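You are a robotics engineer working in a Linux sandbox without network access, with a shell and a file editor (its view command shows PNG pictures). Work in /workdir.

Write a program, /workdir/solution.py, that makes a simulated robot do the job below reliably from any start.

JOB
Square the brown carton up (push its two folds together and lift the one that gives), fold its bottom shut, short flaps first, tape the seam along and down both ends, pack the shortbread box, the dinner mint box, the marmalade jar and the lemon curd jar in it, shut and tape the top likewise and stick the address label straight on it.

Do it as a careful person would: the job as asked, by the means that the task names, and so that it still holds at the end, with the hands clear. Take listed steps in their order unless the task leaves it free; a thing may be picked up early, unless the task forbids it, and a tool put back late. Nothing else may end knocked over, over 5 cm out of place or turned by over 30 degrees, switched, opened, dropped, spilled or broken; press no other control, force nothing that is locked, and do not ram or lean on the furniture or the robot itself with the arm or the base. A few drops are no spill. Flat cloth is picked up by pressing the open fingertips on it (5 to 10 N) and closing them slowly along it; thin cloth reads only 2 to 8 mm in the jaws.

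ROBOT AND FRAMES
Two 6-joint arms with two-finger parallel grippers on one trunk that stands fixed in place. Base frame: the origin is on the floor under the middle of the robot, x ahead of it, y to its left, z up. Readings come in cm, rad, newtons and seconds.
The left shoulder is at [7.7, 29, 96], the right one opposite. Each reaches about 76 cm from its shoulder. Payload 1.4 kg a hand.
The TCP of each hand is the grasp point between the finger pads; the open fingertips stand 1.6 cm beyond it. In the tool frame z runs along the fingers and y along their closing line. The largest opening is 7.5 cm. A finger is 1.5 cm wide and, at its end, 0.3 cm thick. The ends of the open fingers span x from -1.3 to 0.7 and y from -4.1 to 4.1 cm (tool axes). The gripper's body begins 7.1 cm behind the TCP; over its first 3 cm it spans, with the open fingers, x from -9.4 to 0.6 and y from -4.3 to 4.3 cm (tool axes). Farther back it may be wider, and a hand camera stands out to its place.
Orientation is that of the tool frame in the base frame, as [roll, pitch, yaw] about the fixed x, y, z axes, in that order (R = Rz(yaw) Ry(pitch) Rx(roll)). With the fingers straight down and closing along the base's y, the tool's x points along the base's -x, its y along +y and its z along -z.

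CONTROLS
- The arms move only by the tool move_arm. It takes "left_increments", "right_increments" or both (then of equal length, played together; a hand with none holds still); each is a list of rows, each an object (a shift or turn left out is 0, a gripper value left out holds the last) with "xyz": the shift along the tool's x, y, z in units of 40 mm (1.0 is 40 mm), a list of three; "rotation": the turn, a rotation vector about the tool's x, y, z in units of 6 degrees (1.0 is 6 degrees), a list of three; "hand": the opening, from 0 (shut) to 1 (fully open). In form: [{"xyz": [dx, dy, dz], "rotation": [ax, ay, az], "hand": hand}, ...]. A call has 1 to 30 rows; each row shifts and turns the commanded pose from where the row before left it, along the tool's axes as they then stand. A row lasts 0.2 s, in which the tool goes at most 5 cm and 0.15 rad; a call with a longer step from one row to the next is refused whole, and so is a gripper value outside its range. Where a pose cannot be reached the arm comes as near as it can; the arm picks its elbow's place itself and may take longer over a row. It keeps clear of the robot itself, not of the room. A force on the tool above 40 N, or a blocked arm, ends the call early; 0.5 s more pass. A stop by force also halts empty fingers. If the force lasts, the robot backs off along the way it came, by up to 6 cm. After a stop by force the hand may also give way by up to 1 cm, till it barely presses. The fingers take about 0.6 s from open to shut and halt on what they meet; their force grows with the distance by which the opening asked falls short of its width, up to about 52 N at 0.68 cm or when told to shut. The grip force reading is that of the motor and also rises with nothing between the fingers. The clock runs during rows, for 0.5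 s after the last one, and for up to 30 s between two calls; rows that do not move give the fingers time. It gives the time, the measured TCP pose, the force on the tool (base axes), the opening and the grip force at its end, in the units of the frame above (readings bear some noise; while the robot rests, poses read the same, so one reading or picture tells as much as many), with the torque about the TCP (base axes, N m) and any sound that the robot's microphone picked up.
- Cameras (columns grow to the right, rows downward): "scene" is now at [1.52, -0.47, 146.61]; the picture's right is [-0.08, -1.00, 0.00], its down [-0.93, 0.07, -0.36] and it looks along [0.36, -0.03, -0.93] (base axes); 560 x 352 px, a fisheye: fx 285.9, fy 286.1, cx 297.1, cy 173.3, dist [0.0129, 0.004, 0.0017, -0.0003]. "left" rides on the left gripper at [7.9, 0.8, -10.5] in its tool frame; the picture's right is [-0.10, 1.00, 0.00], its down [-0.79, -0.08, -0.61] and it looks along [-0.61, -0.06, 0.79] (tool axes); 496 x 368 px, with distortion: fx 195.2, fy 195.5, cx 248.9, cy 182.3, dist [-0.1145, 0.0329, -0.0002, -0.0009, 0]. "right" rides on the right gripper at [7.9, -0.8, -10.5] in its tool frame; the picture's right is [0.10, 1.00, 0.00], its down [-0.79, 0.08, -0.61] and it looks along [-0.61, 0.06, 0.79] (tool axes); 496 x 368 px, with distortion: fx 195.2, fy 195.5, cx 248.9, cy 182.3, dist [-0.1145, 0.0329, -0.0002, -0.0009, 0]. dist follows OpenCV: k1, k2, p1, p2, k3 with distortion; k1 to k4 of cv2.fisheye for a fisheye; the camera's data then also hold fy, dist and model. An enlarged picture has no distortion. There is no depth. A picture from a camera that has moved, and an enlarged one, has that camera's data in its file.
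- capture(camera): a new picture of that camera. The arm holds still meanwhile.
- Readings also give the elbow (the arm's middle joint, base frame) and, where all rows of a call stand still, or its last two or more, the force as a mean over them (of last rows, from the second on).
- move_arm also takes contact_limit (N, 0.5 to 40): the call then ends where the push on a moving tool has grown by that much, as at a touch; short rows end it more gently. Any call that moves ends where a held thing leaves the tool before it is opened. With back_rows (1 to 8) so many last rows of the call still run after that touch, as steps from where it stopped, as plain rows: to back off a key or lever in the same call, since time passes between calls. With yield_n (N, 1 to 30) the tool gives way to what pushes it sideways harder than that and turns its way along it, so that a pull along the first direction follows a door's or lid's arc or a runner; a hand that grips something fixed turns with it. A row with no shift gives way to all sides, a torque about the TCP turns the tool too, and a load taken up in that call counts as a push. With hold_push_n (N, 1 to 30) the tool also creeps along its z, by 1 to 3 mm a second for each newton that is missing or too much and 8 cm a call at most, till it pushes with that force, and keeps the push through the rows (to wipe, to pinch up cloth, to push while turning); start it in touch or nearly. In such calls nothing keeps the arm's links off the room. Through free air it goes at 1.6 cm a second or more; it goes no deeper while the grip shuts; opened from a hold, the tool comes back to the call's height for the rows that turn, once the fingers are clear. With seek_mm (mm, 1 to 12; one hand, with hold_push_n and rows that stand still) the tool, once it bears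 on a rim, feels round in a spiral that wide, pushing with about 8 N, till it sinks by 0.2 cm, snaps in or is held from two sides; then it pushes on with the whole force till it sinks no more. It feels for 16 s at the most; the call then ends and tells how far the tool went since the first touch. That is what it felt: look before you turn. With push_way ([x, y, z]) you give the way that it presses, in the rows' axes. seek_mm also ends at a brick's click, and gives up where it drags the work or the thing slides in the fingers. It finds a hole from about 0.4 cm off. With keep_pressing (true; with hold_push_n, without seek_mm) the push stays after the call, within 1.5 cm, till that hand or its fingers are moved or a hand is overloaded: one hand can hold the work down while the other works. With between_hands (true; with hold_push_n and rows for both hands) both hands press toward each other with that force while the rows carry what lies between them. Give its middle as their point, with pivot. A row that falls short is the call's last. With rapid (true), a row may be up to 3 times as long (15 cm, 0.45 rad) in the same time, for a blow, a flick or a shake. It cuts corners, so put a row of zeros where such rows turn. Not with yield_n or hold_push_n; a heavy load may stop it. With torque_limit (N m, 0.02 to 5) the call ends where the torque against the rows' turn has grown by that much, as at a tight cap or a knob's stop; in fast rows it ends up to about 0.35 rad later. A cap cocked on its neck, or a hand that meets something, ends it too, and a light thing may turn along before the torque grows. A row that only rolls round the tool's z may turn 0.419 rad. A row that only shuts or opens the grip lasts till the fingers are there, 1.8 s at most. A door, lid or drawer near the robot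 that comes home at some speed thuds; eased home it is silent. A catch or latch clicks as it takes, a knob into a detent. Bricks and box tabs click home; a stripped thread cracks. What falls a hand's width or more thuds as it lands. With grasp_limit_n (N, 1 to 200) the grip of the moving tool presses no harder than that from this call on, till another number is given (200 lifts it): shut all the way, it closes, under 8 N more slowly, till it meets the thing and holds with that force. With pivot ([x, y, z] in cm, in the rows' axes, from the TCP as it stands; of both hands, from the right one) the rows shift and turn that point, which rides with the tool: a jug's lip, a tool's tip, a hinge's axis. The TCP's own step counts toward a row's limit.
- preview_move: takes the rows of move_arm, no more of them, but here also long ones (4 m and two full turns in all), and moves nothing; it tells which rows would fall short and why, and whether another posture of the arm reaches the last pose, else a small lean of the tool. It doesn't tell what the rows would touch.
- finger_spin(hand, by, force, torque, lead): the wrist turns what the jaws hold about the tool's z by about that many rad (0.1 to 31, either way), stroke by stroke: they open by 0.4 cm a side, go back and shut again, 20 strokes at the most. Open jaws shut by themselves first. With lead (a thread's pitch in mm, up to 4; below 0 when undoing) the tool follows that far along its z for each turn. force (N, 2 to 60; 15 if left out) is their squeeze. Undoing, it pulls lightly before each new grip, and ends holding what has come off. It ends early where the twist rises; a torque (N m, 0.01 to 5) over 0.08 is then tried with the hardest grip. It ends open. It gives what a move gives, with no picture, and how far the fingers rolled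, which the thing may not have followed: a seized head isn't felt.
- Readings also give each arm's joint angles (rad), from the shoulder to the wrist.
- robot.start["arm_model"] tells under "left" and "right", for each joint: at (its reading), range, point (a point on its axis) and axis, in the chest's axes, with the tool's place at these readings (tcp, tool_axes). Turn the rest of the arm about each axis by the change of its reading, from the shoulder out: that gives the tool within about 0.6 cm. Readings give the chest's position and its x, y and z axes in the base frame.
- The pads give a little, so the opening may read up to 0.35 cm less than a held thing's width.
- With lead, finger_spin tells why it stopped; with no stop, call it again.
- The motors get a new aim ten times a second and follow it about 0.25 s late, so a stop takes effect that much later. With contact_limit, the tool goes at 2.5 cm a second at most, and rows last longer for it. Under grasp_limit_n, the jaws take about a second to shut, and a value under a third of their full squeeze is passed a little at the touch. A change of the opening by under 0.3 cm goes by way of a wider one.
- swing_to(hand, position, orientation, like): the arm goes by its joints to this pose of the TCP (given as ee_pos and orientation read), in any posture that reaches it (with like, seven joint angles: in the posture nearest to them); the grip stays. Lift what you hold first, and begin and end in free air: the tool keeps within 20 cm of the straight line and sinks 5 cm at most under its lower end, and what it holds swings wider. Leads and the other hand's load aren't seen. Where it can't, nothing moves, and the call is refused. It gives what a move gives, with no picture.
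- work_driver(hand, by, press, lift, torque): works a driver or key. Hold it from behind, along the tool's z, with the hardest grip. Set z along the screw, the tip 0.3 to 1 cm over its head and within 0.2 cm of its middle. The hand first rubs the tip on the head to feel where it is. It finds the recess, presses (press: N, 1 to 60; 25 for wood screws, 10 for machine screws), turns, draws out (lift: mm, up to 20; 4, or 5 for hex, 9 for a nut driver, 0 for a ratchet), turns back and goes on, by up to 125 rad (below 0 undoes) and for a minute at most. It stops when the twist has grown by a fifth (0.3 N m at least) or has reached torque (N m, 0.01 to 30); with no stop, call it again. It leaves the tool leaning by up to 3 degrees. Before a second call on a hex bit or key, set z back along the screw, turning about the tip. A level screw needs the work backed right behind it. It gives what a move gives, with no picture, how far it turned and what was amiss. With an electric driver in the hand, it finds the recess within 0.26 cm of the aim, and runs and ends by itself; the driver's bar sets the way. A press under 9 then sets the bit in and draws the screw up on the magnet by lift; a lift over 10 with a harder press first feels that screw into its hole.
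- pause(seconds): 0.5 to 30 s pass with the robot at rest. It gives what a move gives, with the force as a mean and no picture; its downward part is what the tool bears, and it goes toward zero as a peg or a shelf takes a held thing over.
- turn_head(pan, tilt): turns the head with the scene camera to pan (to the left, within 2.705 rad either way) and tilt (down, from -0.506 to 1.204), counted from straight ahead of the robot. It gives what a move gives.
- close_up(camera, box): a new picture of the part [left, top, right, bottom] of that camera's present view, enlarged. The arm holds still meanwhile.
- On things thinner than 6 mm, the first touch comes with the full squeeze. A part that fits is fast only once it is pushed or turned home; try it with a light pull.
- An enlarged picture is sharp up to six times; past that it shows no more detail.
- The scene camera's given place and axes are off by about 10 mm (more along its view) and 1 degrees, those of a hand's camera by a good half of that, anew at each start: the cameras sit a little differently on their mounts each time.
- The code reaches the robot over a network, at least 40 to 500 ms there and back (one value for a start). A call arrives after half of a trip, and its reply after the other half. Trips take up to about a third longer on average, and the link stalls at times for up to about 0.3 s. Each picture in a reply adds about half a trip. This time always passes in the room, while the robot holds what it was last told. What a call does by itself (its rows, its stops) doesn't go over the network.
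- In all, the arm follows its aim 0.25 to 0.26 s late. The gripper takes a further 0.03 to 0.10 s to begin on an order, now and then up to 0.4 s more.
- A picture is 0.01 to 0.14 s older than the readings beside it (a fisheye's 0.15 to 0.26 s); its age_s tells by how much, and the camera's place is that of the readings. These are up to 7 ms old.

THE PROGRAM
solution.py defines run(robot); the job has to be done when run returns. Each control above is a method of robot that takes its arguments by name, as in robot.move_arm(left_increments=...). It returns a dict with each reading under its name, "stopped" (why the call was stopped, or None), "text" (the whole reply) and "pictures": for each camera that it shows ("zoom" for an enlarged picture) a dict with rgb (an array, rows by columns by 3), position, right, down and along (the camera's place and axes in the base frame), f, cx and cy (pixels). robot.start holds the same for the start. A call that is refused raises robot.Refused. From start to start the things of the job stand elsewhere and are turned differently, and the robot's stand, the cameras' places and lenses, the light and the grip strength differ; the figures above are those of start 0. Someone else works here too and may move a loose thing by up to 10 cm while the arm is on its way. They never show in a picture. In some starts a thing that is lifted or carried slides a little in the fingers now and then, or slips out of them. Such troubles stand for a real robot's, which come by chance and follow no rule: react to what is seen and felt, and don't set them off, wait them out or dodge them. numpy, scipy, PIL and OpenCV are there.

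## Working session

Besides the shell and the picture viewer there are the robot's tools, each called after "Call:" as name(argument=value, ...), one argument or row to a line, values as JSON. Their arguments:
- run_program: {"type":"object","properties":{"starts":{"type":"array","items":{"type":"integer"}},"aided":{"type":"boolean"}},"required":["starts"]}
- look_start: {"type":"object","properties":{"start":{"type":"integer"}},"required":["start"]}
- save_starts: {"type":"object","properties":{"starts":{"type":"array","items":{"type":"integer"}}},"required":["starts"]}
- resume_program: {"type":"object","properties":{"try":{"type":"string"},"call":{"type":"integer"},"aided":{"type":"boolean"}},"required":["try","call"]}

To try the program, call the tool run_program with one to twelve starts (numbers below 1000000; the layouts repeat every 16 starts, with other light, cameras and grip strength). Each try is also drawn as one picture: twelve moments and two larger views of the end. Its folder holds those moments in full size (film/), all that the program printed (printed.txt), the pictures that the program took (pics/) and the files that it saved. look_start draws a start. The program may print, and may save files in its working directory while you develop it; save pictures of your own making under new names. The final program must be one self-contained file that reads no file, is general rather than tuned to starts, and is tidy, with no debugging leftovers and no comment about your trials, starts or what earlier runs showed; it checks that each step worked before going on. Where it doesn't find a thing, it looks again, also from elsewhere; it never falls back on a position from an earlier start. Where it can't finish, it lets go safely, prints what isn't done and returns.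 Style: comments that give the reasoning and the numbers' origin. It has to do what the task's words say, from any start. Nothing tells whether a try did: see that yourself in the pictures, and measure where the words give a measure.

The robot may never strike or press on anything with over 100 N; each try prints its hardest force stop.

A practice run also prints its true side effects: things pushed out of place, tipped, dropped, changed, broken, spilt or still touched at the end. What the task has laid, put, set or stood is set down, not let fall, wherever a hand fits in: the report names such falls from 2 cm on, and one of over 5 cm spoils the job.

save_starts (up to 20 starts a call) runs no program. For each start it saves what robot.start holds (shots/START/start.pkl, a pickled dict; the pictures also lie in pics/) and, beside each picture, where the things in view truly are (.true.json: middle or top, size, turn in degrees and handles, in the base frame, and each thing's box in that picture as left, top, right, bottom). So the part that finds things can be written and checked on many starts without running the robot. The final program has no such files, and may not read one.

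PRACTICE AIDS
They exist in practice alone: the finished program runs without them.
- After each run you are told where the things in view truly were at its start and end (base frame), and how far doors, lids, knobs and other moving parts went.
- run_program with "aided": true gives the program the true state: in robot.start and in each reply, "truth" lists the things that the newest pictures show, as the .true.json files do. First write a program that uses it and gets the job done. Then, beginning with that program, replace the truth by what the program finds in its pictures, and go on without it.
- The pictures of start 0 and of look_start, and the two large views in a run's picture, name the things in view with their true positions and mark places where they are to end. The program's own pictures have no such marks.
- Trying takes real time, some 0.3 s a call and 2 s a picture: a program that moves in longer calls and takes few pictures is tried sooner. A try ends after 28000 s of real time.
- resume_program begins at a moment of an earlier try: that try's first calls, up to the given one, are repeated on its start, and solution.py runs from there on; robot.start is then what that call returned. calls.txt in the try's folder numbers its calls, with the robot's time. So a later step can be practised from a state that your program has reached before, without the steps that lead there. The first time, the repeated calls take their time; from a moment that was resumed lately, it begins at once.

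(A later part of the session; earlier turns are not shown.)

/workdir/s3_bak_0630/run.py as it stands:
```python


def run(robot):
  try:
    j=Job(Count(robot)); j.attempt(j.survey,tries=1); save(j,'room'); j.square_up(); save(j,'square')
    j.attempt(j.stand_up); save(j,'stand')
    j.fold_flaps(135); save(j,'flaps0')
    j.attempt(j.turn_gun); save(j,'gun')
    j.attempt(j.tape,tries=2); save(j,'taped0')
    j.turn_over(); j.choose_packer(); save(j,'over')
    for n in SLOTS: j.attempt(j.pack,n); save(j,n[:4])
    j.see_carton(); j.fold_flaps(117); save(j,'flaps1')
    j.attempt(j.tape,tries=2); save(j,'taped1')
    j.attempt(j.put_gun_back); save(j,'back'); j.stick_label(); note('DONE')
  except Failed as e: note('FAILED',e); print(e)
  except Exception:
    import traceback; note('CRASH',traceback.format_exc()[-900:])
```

```bash
cd /workdir; ls; wc -l s3/*.py; cat tools/mk3.sh; cat tools/mkr.sh
```

```text
__pycache__
exp
pics
runs
s2
s3
s3_bak_0510
s3_bak_0630
s3_bak_0810
s3_bak_1040
shots
solution.py
src
start0
tmp
tools
    86 s3/a_geom.py
   188 s3/b_kin.py
   201 s3/c_motion.py
   127 s3/d_things.py
   109 s3/dev.py
   206 s3/e_1see.py
   221 s3/e_2eye.py
    17 s3/e_3dry.py
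    64 s3/e_truth.py
   520 s3/f_job.py
    67 s3/g_1flaps.py
   192 s3/g_2tape.py
   207 s3/g_3pack.py
   106 s3/g_4label.py
    31 s3/run.py
  2342 total
#!/bin/bash
cd /workdir; cat s3/a_geom.py s3/b_kin.py s3/c_motion.py s3/d_things.py s3/dev.py s3/e_1see.py s3/e_2eye.py s3/e_3dry.py s3/f_job.py s3/g_*.py s3/run.py 2>/dev/null > solution.py; python3 -m py_compile solution.py
#!/bin/bash
# mkr.sh upto [begin]
cd /workdir; sed "s/^UPTO = 99/UPTO = ${1:-99}/; s/begin=0):/begin=${2:-0}):/" s3/run_main.txt > s3/run.py; tools/mk3.sh; cp s3/run_main.txt s3/run.py
```

```bash
cd /workdir; cat s3/f_job.py
```

```text
# ---------------------------------------------------------------- the job

WORK_PLACE = V(41, -15)


def work_turn(place):
    """The seam's azimuth at which, by the arms' model, they stay 6 cm apart while they tape."""
    return 129 + 0.45 * (place[0] - 40) + (place[1] + 12)


def gun_axes(c, lean):
    """The gun over a carton's seam, its handle `lean` degrees up from the way that the tape goes."""
    handle, side = c.u * cos(lean) + Z * sin(lean), cross(Z, c.u)
    return np.column_stack([-handle, cross(handle, side), side])


def card_gauge(c):
    """Clearance of an arm, but for its fingers, from a carton."""
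    room = Room()
    room.blocks = c.blocks()
    return room.gauge(touch=['box'])


class Unplanned(Failed):
    """No way was found to do a step; nothing has moved."""


class Job:
    def __init__(self, robot):
        self.b = Arms(robot)
        self.room = self.b.room
        self.eye = Eye(self.b)
        self.c = None     # the carton
        self.poses = {}   # origin and axes of each loose thing, where it was last seen or put down
        self.holds = {}   # for each hand that carries something: its name, origin and axes in the tool's axes
        self.packer, self.gun_home = 'left', None
        self.tip_height = -0.05  # of the right fingertip over the flat carton's right crease
        self.patch = None  # where its left crease lay at first

    # ------------------------------------------------------------ looking, and trying again

    def place_carton(self, c):
        self.c = c
        self.room.drop('box')
        self.room.blocks.update(c.blocks())

    def place(self, name, origin, R):
        self.poses[name] = origin, R
        if name == 'gun':
            self.room.blocks.update(gun_blocks(origin, R))
        elif name == 'label':
            self.room.put('label feeder', V(*origin[:2], TABLE + 3.7) + R @ V(1.4, 0, 0), R, (14.2, 12, 7.6))
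        else:
            self.room.put(name, origin, R, GOODS[name])

    def hold(self, hand, name, origin, R):
        """Take note of where a thing is in the hand that holds it."""
        p, tool = self.b.pose(hand)
        self.holds[hand] = name, tool.T @ (origin - p), tool.T @ R
        self.b.load[hand] = carried(SHAPES[name], *self.holds[hand][1:])
        self.room.drop(name)

    def held(self, hand):
        (p, tool), (_, at, axes) = self.b.pose(hand), self.holds[hand]
        return p + tool @ at, tool @ axes

    def release(self, hand, gap):
        name, self.b.load[hand] = self.holds.pop(hand)[0], None
        self.place(name, *self.poses[name])
        self.b.grip(hand, gap, grasp_limit_n=200)

    def see_carton(self, *others, still=False):
        """Look at the carton. `others` are what it may be like if the last step went wrong. If it is
        poorly seen the hands get out of the way, unless they have to stay still."""
        c = self.c
        guesses = [c, *others]
        if not c.taped and c.flaps['far'] < 20:
            # It opens and shuts like a parallelogram, about the wall that lies on the table.
            guesses += [c.but(angle=a, mid=c.mid + c.u * WIDTH / 2 * (cos(c.angle) - cos(a)) * (c.n[2] < 0.5))
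                        for a in (2, 22, 45, 68, 90, 115)[3 * (c.n[2] > 0.5):] if abs(a - c.angle) > 10]
        found = self.eye.carton(guesses)
        if found[0] < 0.65 and not still:
            self.rest()
            found = max(found, self.eye.carton(guesses), key=first)
        told_carton(self, found)
        if found[0] > 0.5:
            self.place_carton(found[1])
        expect(found[0] > 0.5 or still, 'the carton was not found')
        return self.c

    def approach(self, goals, gap):
        """Travel to postures beside the carton, and check that nothing has moved it meanwhile."""
        self.b.travel(goals, gap)
        support, c = self.eye.carton([self.c])
        moved = max(norm((c.wall(k)[0] - self.c.wall(k)[0])[:2]) for k in SIDE)
        note('  approach', support, moved)
        if support > 0.6 and moved > 1.5:
            self.place_carton(c)
            raise Failed('the carton has been moved')

    def see(self, name):
        """Look for a loose thing: where it was, then all over the table, then from each hand."""
        eye = self.eye
        found = eye.confirm(name, *(self.poses.get(name) or eye.find(name, eye.view)[1:]))
        if found[0] < 0.65:
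            self.rest()
            found = max(found, eye.confirm(name, *eye.find(name, eye.overview())[1:]), key=first)
        for hand in SIDE:
            if found[0] < 0.5:
                self.b.travel({hand: reach(hand, V(34, 24 * SIDE[hand], 108), DOWN)})
                found = max(found, eye.find(name, eye.from_hand(hand)), key=first)
                self.rest()
        told_thing(self, name, found)
        expect(found[0] >= 0.5, f'the {name} was not found')
        self.place(name, *found[1:])

    def rest(self, hands=SIDE):
        """Hands up and to the sides, out of the head camera's view of the work."""
        goals = {h: reach(h, V(30, 42 * SIDE[h], 102), camera_out(X, 35)) for h in hands if h not in self.holds}
        goals = {h: q for h, q in goals.items() if norm(q - self.b.told[h]) > 0.2}
        if goals:
            self.b.travel(goals, 0)

    def back_off(self):
        """Draw the hands that are down at the work back along their fingers and up."""
        b = self.b
        for hand in sorted(SIDE, key=lambda h: -b.point(h)[2]):
            if b.gauge(hand)(spheres(hand, b.joints(hand), b.gap(hand), b.load[hand])).min() < 4:
                for way in (unit(Z - b.pose(hand)[1][:, 2]), Z, -b.pose(hand)[1][:, 2]):
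                    with suppress(Failed):
                        b.shift({hand: way * 7}, speed=10)
                        break

    def let_go(self):
        """After a mishap: put back what the hands still carry, and get them clear."""
        for tries_left in (2, 1, 0):
            # Fingers that have lost their hold take a second or two to shut.
            self.b.last = self.b.robot.pause(seconds=2.5)
            try:
                for hand in [h for h in self.holds if self.b.gap(h) < 1]:
                    self.release(hand, 0)
                self.back_off()
                self.rest()
                for hand, (name, *_) in list(self.holds.items()):
                    if name == 'gun':
                        self.lay_gun(*self.poses[name])
                    else:
                        self.stand(hand, *self.poses[name])
                return self.rest()
            except Failed:
                if not tries_left:
                    raise

    def attempt(self, step, *args, tries=3):
        """Do a step. If it fails, let go, look at everything afresh and have another go."""
        for _ in range(tries - 1):
            try:
                return step(*args)
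            except Failed as trouble:
                print(f'Trying again: {trouble}')
                note('AGAIN', step.__name__, trouble)
                self.let_go()
                self.see_carton()
                for name in [n for n in self.poses if self.room.has(n)]:
                    with suppress(Failed):
                        self.see(name)
        return step(*args)

    def survey(self):
        self.rest()
        self.eye.calibrate()
        support, c = self.eye.flat_carton()
        self.place_carton(c)
        if support < 0.65:
            self.see_carton()
        told_carton(self, (support, c))
        for name in LOOKS:
            self.see(name)

    # ------------------------------------------------------------ squaring up

    def fold_pose(self, hand, p, tilt=24):
        """Shut fingers at p, leaning away from the carton as far as the things around allow.
        They are a wedge of 17 degrees a side, so at 24 only their tip meets the card."""
        R = rot(self.c.n, SIDE[hand] * tilt) @ frame(-Z, self.c.n)
        return fit_pose(hand, p, TIP, R, self.room.gauge(ignore=['box', 'table']), room=0.8)[0]

    def folds(self, below):
        """Where the tips are to meet the folds (mid-wall, or beside that if there is more room), and how far
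        the carton is first to be pushed to the left: back onto its patch, or to give the right hand room."""
        c, options = self.c, []
        crease = c.mid + c.u * (LENGTH / 2 + 0.2) - c.across * WIDTH / 2
        crease[2] = TABLE + CARD
        if self.patch is None or (crease - self.patch) @ c.u > 0:
            self.patch = crease
        astray = min(9, (self.patch - crease) @ c.u) * (c.angle < 10)
        for aside in (0, 1.2, 2.2, -1.2, -2.2):
            left = crease + c.n * aside
            ends = {'left': left, 'right': left - c.u * (LENGTH + 0.4) + c.across * WIDTH - Z * below}
            for push in astray + np.arange(5 if c.angle < 10 else 1):
                lean = [SIDE[h] * -tool_pose(h, self.fold_pose(h, p + c.u * (push + max(SIDE[h], 0))))[1][:, 2] @ c.u
                        for h, p in ends.items()]
                options.append((min(lean) - 0.005 * abs(aside) - 0.012 * push, push, ends))
        return max(options, key=first)

    def meet_folds(self, below):
        """Set the fingers against the folds, the right tip so far below its fold. Returns where the
        left fold is and how much further apart the tips read than the folds are."""
        b, u, flat = self.b, self.c.u, self.c.angle < 10
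        _, push, ends = self.folds(below)
        start = {'left': ends['left'] + u * (push + 1.3), 'right': ends['right'] - u * 1.3}
        ends = {h: p + u * push for h, p in ends.items()}
        beside = {h: self.fold_pose(h, p) for h, p in start.items()}
        note('beside', _, push, [tool_pose(h, q)[1][:, 2] * 10 for h, q in beside.items()])
        self.approach({h: offset(h, q, Z * 6) for h, q in beside.items()}, 0)
        if flat:
            # The squeeze's lever is 0.35 cm at best, and is lost unless each tip bears within about
            # 0.3 cm of its crease. So the tips feel for the table, and their height is trimmed from there.
            b.feel({h: offset(h, q, Z * (TABLE + 1.5 - start[h][2])) for h, q in beside.items()}, -Z, 3.2)
            for h in SIDE:
                b.correct(h, Z * (TABLE + 0.2 - b.point(h)[2]))
            ends['right'][2] += self.tip_height
            ends['left'][2] -= 0.1
        trim = dict.fromkeys(SIDE, 0.0)
        for short in np.arange(1.3, -1.8, -0.42):
            aims = {'left': ends['left'] + u * short,
                    'right': ends['right'] - u * (short + push * max(short, 0) / 1.3)}
            b.move({h: [self.fold_pose(h, p + Z * trim[h])] for h, p in aims.items()}, speed=6)
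            span = (b.point('left') - b.point('right') - ends['left'] + ends['right']) @ u
            note('  ', round(short, 1), [np.round(10 * (b.point(h) - ends[h])) for h in SIDE])
            if short < 0.1 and span - 2 * short > 1.5:
                break
            if span - 2 * short - push * max(short, 0) / 1.3 < 0.6:
                trim = {h: trim[h] + 0.5 * np.clip(p[2] - b.point(h)[2], -0.4, 0.4) for h, p in aims.items()}
        note('squeeze', b.bias, span)
        expect(-2 < span < 1.6, 'the fingers missed the folds')
        return ends['left'] + u * ((b.point('left') - ends['left']) @ u - span / 2), span

    def between_folds(self, below, slide):
        """Take the carton by its folds. Returns a function that takes it through (angle, squeeze) keys.
        As it passes upright its bottom is slid to the right by `slide`, and the right tip goes down the wall."""
        b, u = self.b, self.c.u
        fold, span = self.meet_folds(below)

        def postures(a, squeeze, both):
            base = fold - u * np.interp(a, (66, 118), (0, slide))
            wall = Z * sin(a) - u * cos(a)
            low = base + Z * np.interp(a, (40, 66, 100), (0.1, 0.7, 0.9)) + u * span / 2
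            high = (base - u * (LENGTH + 0.4 + span / 2) - Z * np.interp(a, (80, 100), (below, 0))
                    + wall * np.interp(a, (80, 105), (WIDTH, 13.5)))
            way = unit(low - high) if both else u * sin(a) + Z * cos(a)
            # Past upright the right finger also bears down along the wall, to hold the tube still.
            along = -wall * np.interp(a, (100, 124), (0, 4.2)) if squeeze else ZERO
            q = {'right': pressing('right', self.fold_pose('right', high), way * squeeze + along)}
            if both:
                q['left'] = pressing('left', self.fold_pose('left', low, max(24, a - 66)), -way * squeeze - Z * (a < 20))
            return q

        def play(keys, both=True, **options):
            poses = [postures(a, squeeze, both) for a, squeeze in keys]
            b.move({h: [q[h] for q in poses] for h in poses[0]}, **options)
            note(keys[-1], b.point('left') - fold, b.point('right') - fold, [V(*b.last[h + '_force']).round() for h in SIDE], state(b))
            return norm(b.point('left') - b.point('right'))
        return play

    def break_creases(self, force):
        """Squeeze the flat carton's folds together and lift the right one along its arc, nearly upright."""
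        b, c = self.b, self.c
        play = self.between_folds(0, 0)
        apart = play([(2, 5)], speed=10, rest=1)
        # The creases creep at first, so the full squeeze is kept up for some seconds.
        play([(2, force)], speed=10)
        play([(6, force), (14, force)], speed=7, rest=14)
        # Opened by 38 degrees, the folds are 2.2 cm nearer than when flat. Nearer still, the
        # right tip has slipped over its fold; if nothing gave, it was too low.
        nearer = apart - play([(15, 12), (26, 8), (38, 5)], speed=7, rest=1)
        note('nearer', nearer, self.tip_height)
        if not DRY and not 1 < nearer < 3.8:
            self.tip_height += -0.27 if nearer > 3 or self.tip_height > 0.35 else 0.16
            play([(20, 6), (3, 4), (3, -3)], speed=7)
            raise Failed('the fold did not give')
        play([(52, 4), (66, 3), (83, 3)], speed=12, rest=8)
        play([(66, 2), (50, 2), (38, 1.5), (33, -3)], speed=12)
        b.shift({h: SIDE[h] * c.u * 1.5 + Z * 6 for h in SIDE})
        self.place_carton(c.but(angle=25, mid=c.mid + (c.but(angle=25).across - c.across) * WIDTH / 2))
        self.see_carton()
        expect(self.c.angle > 10, 'the carton fell flat again')

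    def square(self, force):
        """A crease gives back about 45 degrees, so the tube is bent on to 135, where it stops. That
        takes a new hold: a tip in the notch of the fold cannot slide down the wall, one below it can."""
        self.make_room()
        if self.c.angle < 10:
            self.break_creases(force)
        b, c = self.b, self.c
        if abs(c.angle - 90) < 20:
            return
        # The leaning tube is to stay over the patch of table that the flat carton covered.
        crease = c.mid + c.u * LENGTH / 2 - c.across * WIDTH / 2
        slide = 12 if self.patch is None else np.clip(12 + (crease - self.patch) @ c.u, 0, 12)
        play = self.between_folds(min(2.0, WIDTH * sin(c.angle) / 2), slide)
        play([(a, 4 if a < 60 else 2.8) for a in (22, 38, 52, 66, 80) if a > c.angle], speed=10)
        play([(a, 2.8) for a in (92, 103, 114, 124)], speed=10)
        play([(124, 3.5)], False)
        b.shift({'left': -b.pose('left')[1][:, 2] * 14 + Z * 4}, speed=20)
        play([(133, 3.5), (142, 3.5)], False, speed=8, rest=15)
        play([(a, 0) for a in (135, 120, 105, 90, 75)], False, speed=10)
        b.shift({'right': -c.u * 4 + Z * 8})
        self.place_carton(c.but(mid=V(*(crease - c.u * (slide + LENGTH / 2 - 2))[:2], LYING), angle=88))
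        self.see_carton()
        expect(abs(self.c.angle - 90) < 20, 'the carton did not stay open')

    def square_up(self):
        forces = iter((26, 26, 26, 28, 23, 26, 28, 23, 26))
        self.attempt(lambda: self.square(next(forces)), tries=9)

    # ------------------------------------------------------------ carrying between both hands

    def stand_off(self):
        """How far from the middle of its end wall a hand begins to close in on the carton."""
        return 2.2 + abs(cos(self.c.angle)) * WIDTH / 2

    def arm_room(self, hand, keys):
        """For each of a row of carton poses, a function that gives an arm's clearance from the things
        around. At the first and last, the hand also needs room to stand off from the wall."""
        gauge = self.room.gauge(ignore=['box'])

        def at_end(c, off):
            return lambda s: np.minimum(gauge(s), gauge(s + np.r_[SIDE[hand] * c.u * off, 0]) + 0.7)
        return [at_end(keys[0], min(self.stand_off(), 4))] + [gauge] * (len(keys) - 2) + [at_end(keys[-1], 1.2)]

    def clamp_poses(self, hand, keys, shift):
        """A score and postures that keep two open fingertips on an end wall through a row of carton
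        poses. The hand may lean about the line through the tips, but not twist on the wall. A tube
        with no flap folded stays square only as far as that line runs across it."""
        gauges, off_card = self.arm_room(hand, keys), [card_gauge(c) for c in keys]
        first, best = keys[0], (-9, None)
        loose = not first.taped and first.flaps['left'] < 40
        for kind, tilts in ((camera_out, (58, 65, 72, 80)), (camera_in, (56, 48, 63, 42, 72))):
            for twist in range(-90, 91, 5):
                across = abs(rot(first.u, twist) @ cross(first.u, Z) @ first.w)
                share = 0.25 + 0.75 * across ** 2 if loose else 1 - abs(twist) / 800
                worst, found = 9, []
                for c, gauge, card in zip(keys, gauges, off_card):
                    turn = c.axes @ first.axes.T @ rot(first.u, twist)
                    tips = c.mid + SIDE[hand] * c.u * (LENGTH / 2 + CARD) + shift
                    options = []
                    for i, tilt in enumerate(tilts):
                        R = turn @ kind(-SIDE[hand] * first.u, tilt)
                        q, slack = solve(hand, tips - R @ TIP, R)
                        spare = min(slack.min(), 0.25)
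                        if spare > max(best[0], 0):
                            s = spheres(hand, q, 7.5)
                            spare = min(spare, gauge(s).min() / 10, (card(s).min() - 2) / 10)
                        options.append((spare - 0.005 * i, i, q))
                    spare, _, q = max(options)
                    worst = min(worst, spare, 0.2 * share)
                    found.append(q)
                    if worst <= best[0]:
                        break
                else:
                    best = (worst, found)
        return best

    def pivot_poses(self, hand, keys, shift):
        """The same for shut fingertips, on which the wall can turn. From one pose to the next the
        hand may change its lean and spin by a step."""
        ways = None
        for c, gauge in zip(keys, self.arm_room(hand, keys)):
            ahead, card, onward = cross(c.u, Z), card_gauge(c), {}
            tip = c.mid + SIDE[hand] * c.u * (LENGTH / 2 + CARD) + shift
            for i, j in np.ndindex(5, 10):
                before = [(0.2, 0, [])] if ways is None else [
                    (w[0], w[1] - abs(i - k[0]) - abs(j - k[1]), w[2]) for k, w in ways.items()
                    if abs(i - k[0]) < 2 and abs(j - k[1]) < 2]
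                R = rot(c.u, 60 - 15 * j) @ rot(ahead, -SIDE[hand] * (30 + 10 * i)) @ frame(-Z, -ahead)
                q, slack = solve(hand, tip - R @ TIP, R)
                if before and slack.min() > 0:
                    s = spheres(hand, q, 0)
                    spare = min(slack.min(), gauge(s).min() / 10, (card(s).min() - 0.5) / 6)
                    if spare > 0:
                        onward[i, j] = max(((min(w[0], spare), w[1] - 0.1 * abs(j - 4), w[2] + [q]) for w in before),
                                           key=lambda w: w[:2])
            ways = onward
        return max(ways.values(), key=lambda w: w[:2], default=(-9, 0, None))[::2]

    def way(self, goal, lift):
        """Carton poses from here to the goal, its lowest corner `lift` above the table in between."""
        c = self.c.but(angle=90)
        turn = rvec(goal.axes @ c.axes.T)
        n = max(2, int(max(norm(turn) / 0.27, norm(goal.mid - c.mid) / 5)) + 1)
        keys = [c.turned(rmat(turn * k / n), c.mid + (goal.mid - c.mid) * k / n) for k in range(n + 1)]
        if lift:
            keys = [c] + [k.but(mid=k.mid + Z * (TABLE + lift - k.corners()[:, 2].min())) for k in keys] + keys[-1:]
        return keys

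    def plan_carry(self, goals, lift, shift):
        """The way to the first of the goals that the arms manage with room to spare (0.1 rad, 1 cm),
        and for each hand its opening and postures. Two open tips steer the carton; one hand that
        does so is enough, and a taped carton slides between two single tips."""
        gauge, best = self.room.gauge(ignore=['box', 'table']), (-9, None)
        for goal in goals[:6] + goals[6:70:4]:
            keys = self.way(goal, lift)
            clear = [gauge(k.edges()).min() for k in keys]
            if min(clear) < min(1.0, clear[0] - 0.3):
                continue
            holds = {h: {7.5: self.clamp_poses(h, keys, shift), 0: self.pivot_poses(h, keys, shift)} for h in SIDE}
            for left, right in ((7.5, 7.5), (7.5, 0), (0, 7.5), (0, 0))[:3 + (self.c.taped and not lift)]:
                spare = min(holds['left'][left][0], holds['right'][right][0])
                spare *= 0.8 + (left + right) / 75
                if spare > best[0]:
                    gaps = {'left': left, 'right': right}
                    best = (spare, keys, gaps, {h: holds[h][gaps[h]][1] for h in SIDE})
            if best[0] > 0.12:
                break
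        if best[0] < 0.035:
            raise Unplanned('the arms cannot move the carton to any free place')
        note('carry', best[1][-1].mid, round(azimuth(best[1][-1].u)), best[0], list(best[2].values()))
        return best[1:]

    def carry(self, goals, lift):
        """Take the carton between both hands to one of the goals."""
        b = self.b
        # Pressing makes the leaning fingers ride up by 0.8 cm. The packed carton is taken higher up, for room.
        shift = Z * (1.0 if self.c.mid[2] < TABLE + 6 and not lift else -0.8)
        # The open tube buckles sideways under more than a few newtons.
        squeeze = 10 if self.c.taped else 8.5
        keys, gaps, q = self.plan_carry(goals, lift, shift)
        self.approach({h: offset(h, q[h][0], SIDE[h] * keys[0].u * self.stand_off()) for h in SIDE}, gaps)
        pressed = {h: [pressing(h, p, -SIDE[h] * c.u * squeeze) for p, c in zip(q[h], keys)] for h in SIDE}
        b.move({h: pressed[h][:1] for h in SIDE}, speed=7, rest=1)
        note('clamped', [b.point(h) - keys[0].mid for h in SIDE], state(b))
        b.move({h: pressed[h][1:] for h in SIDE}, speed=9)
        c = keys[-1]
        note('carried', [b.point(h) - c.mid for h in SIDE], state(b))
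        held = (b.point('left') + b.point('right')) / 2
        if lift:
            b.move({h: [pressing(h, q[h][-1], -SIDE[h] * c.u * squeeze - Z * 3)] for h in SIDE}, speed=6)
        gauge = self.room.gauge(ignore=['box'])
        clear = {h: max((offset(h, q[h][-1], SIDE[h] * c.u * off) for off in (3.5, 2.3, 1.2)),
                        key=lambda k: min(0.3, gauge(spheres(h, k, gaps[h])).min())) for h in SIDE}
        b.move({h: [q[h][-1], clear[h]] for h in SIDE}, speed=7)
        before = self.c
        self.place_carton(c.but(mid=V(*held[:2], c.mid[2])))
        self.see_carton(before, *([self.c.rolled(-90), self.c.rolled(90)] if lift else []))

    def spots(self, c, ideal, turn):
        """The carton, posed like c but for its azimuth turn(place), on free patches of the table,
        nearest the ideal place first."""
        c = c.turned(rot(Z, -azimuth(c.u)), c.mid)
        hull = cv2.convexHull(np.float32(c.corners()[:, :2] - c.mid[:2]))[:, 0]
        rim = np.vstack([np.linspace(a, b, 8) for a, b in zip(hull, np.roll(hull, 1, 0))])
        body = np.vstack([np.c_[rim * k, np.full(len(rim), z), np.zeros(len(rim))]
                          for k in (1, 0.5) for z in (TABLE + 2, TABLE + 7.5)])
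        gauge, found = self.room.gauge(ignore=['box', 'table']), []
        for x in np.arange(28, 56, 2.0):
            for y in np.arange(-30, 6, 2.0):
                R = rot(Z, turn(V(x, y)))
                there = carried(body, V(x, y, 0), R)
                if there[:, 0].min() > self.eye.front - 1 and gauge(there).min() > 2:
                    found.append(c.turned(R, V(x, y, c.mid[2])))
        return sorted(found, key=lambda k: norm((k.mid[:2] - ideal) * (1.5, 1)))

    def bring_carton(self, goals, lift):
        """Carry it to one of goals(); if need be by way of a place straight in front of the robot.
        From an azimuth of 83 the wrists have most room to roll it, from 94 to turn it."""
        for turn in (83, 94) if lift else (94,):
            with suppress(Unplanned):
                return self.carry(goals(), lift)
            self.carry(self.spots(self.c.but(angle=90), V(39, -9), lambda place: turn), 0)
        self.carry(goals(), lift)

    def stand_up(self, ideal=V(38, -8)):
        """Turn the carton by quarters about its long axis, till the flaps that are to be folded are on top."""
        for _ in range(6):
            c = self.c.but(angle=90)
            if c.n[2] < 0.7:
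                c = c.rolled(90 if c.n @ cross(Z, c.u) > -0.7 else -90)
                self.bring_carton(lambda: self.spots(c, ideal if c.n[2] > 0.7 else V(38, -8),
                                                     lambda place: np.clip(azimuth(self.c.u), 83, 87)), 2.0)
            elif abs(self.c.angle - 90) > 9:
                # Fingertips set across both end walls square them again.
                self.bring_carton(lambda: self.spots(c, ideal, lambda place: 90), 0)
            else:
                return
        expect(self.c.n[2] > 0.7 and abs(self.c.angle - 90) < 14, 'the carton would not stand up square')

    def work_score(self, c):
        """How much room (cm, up to 3) the right arm and the gun have for taping a carton that stands like c."""
        gauge, score = self.room.gauge(ignore=['box', 'gun', 'table']), 3.0
        grip = rot(Y, -12) @ rot(Z, 180) @ DOWN
        for u, z, lean in ((-17, -5, 110), (-11, 1.6, 78), (8, 1.6, 72), (14, -4.2, 42), (16, -4.2, 65)):
            roller, R = c.at(u, 0, z), gun_axes(c, lean)
            q, slack = solve('right', roller + R @ GUN_GRIP, R @ grip)
            score = min(score, 12 * slack.min(), gauge(np.vstack([spheres('right', q, 2.5), carried(GUN, roller, R)])).min())
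        return score

    def to_work(self, slack=0):
        """Slide the carton to where both arms have room for the flaps and the tape. They stay 6 cm
        apart there if the seam points as `work_turn` says; it may be off by `slack` degrees more."""
        for _ in range(4):
            c = self.c.but(angle=90)
            goals = [(self.work_score(k), k) for k in self.spots(c, WORK_PLACE, work_turn)[:60]]
            good = max([g[0] for g in goals], default=0)
            note('work', good, len(goals), self.work_score(c), azimuth(c.u) - work_turn(c.mid))
            if (-3 - slack < azimuth(c.u) - work_turn(c.mid) < 7 + slack and self.work_score(c) > min(good - 1.5, 0.5)
                    and c.corners()[:, 0].min() > self.eye.front - 3):
                return
            expect(goals, 'there is no room on the table to work on the carton')
            self.bring_carton(lambda: [k for score, k in goals if score > min(good - 0.5, 1.5)], 0)
            if DRY: return
        expect(False, 'the carton would not turn')

    def turn_over(self):
        c = self.c
        self.place_carton(Carton(c.mid, c.u, -c.n, taped=True))
        self.attempt(self.stand_up, V(35, -2))
        self.choose_packer()
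```

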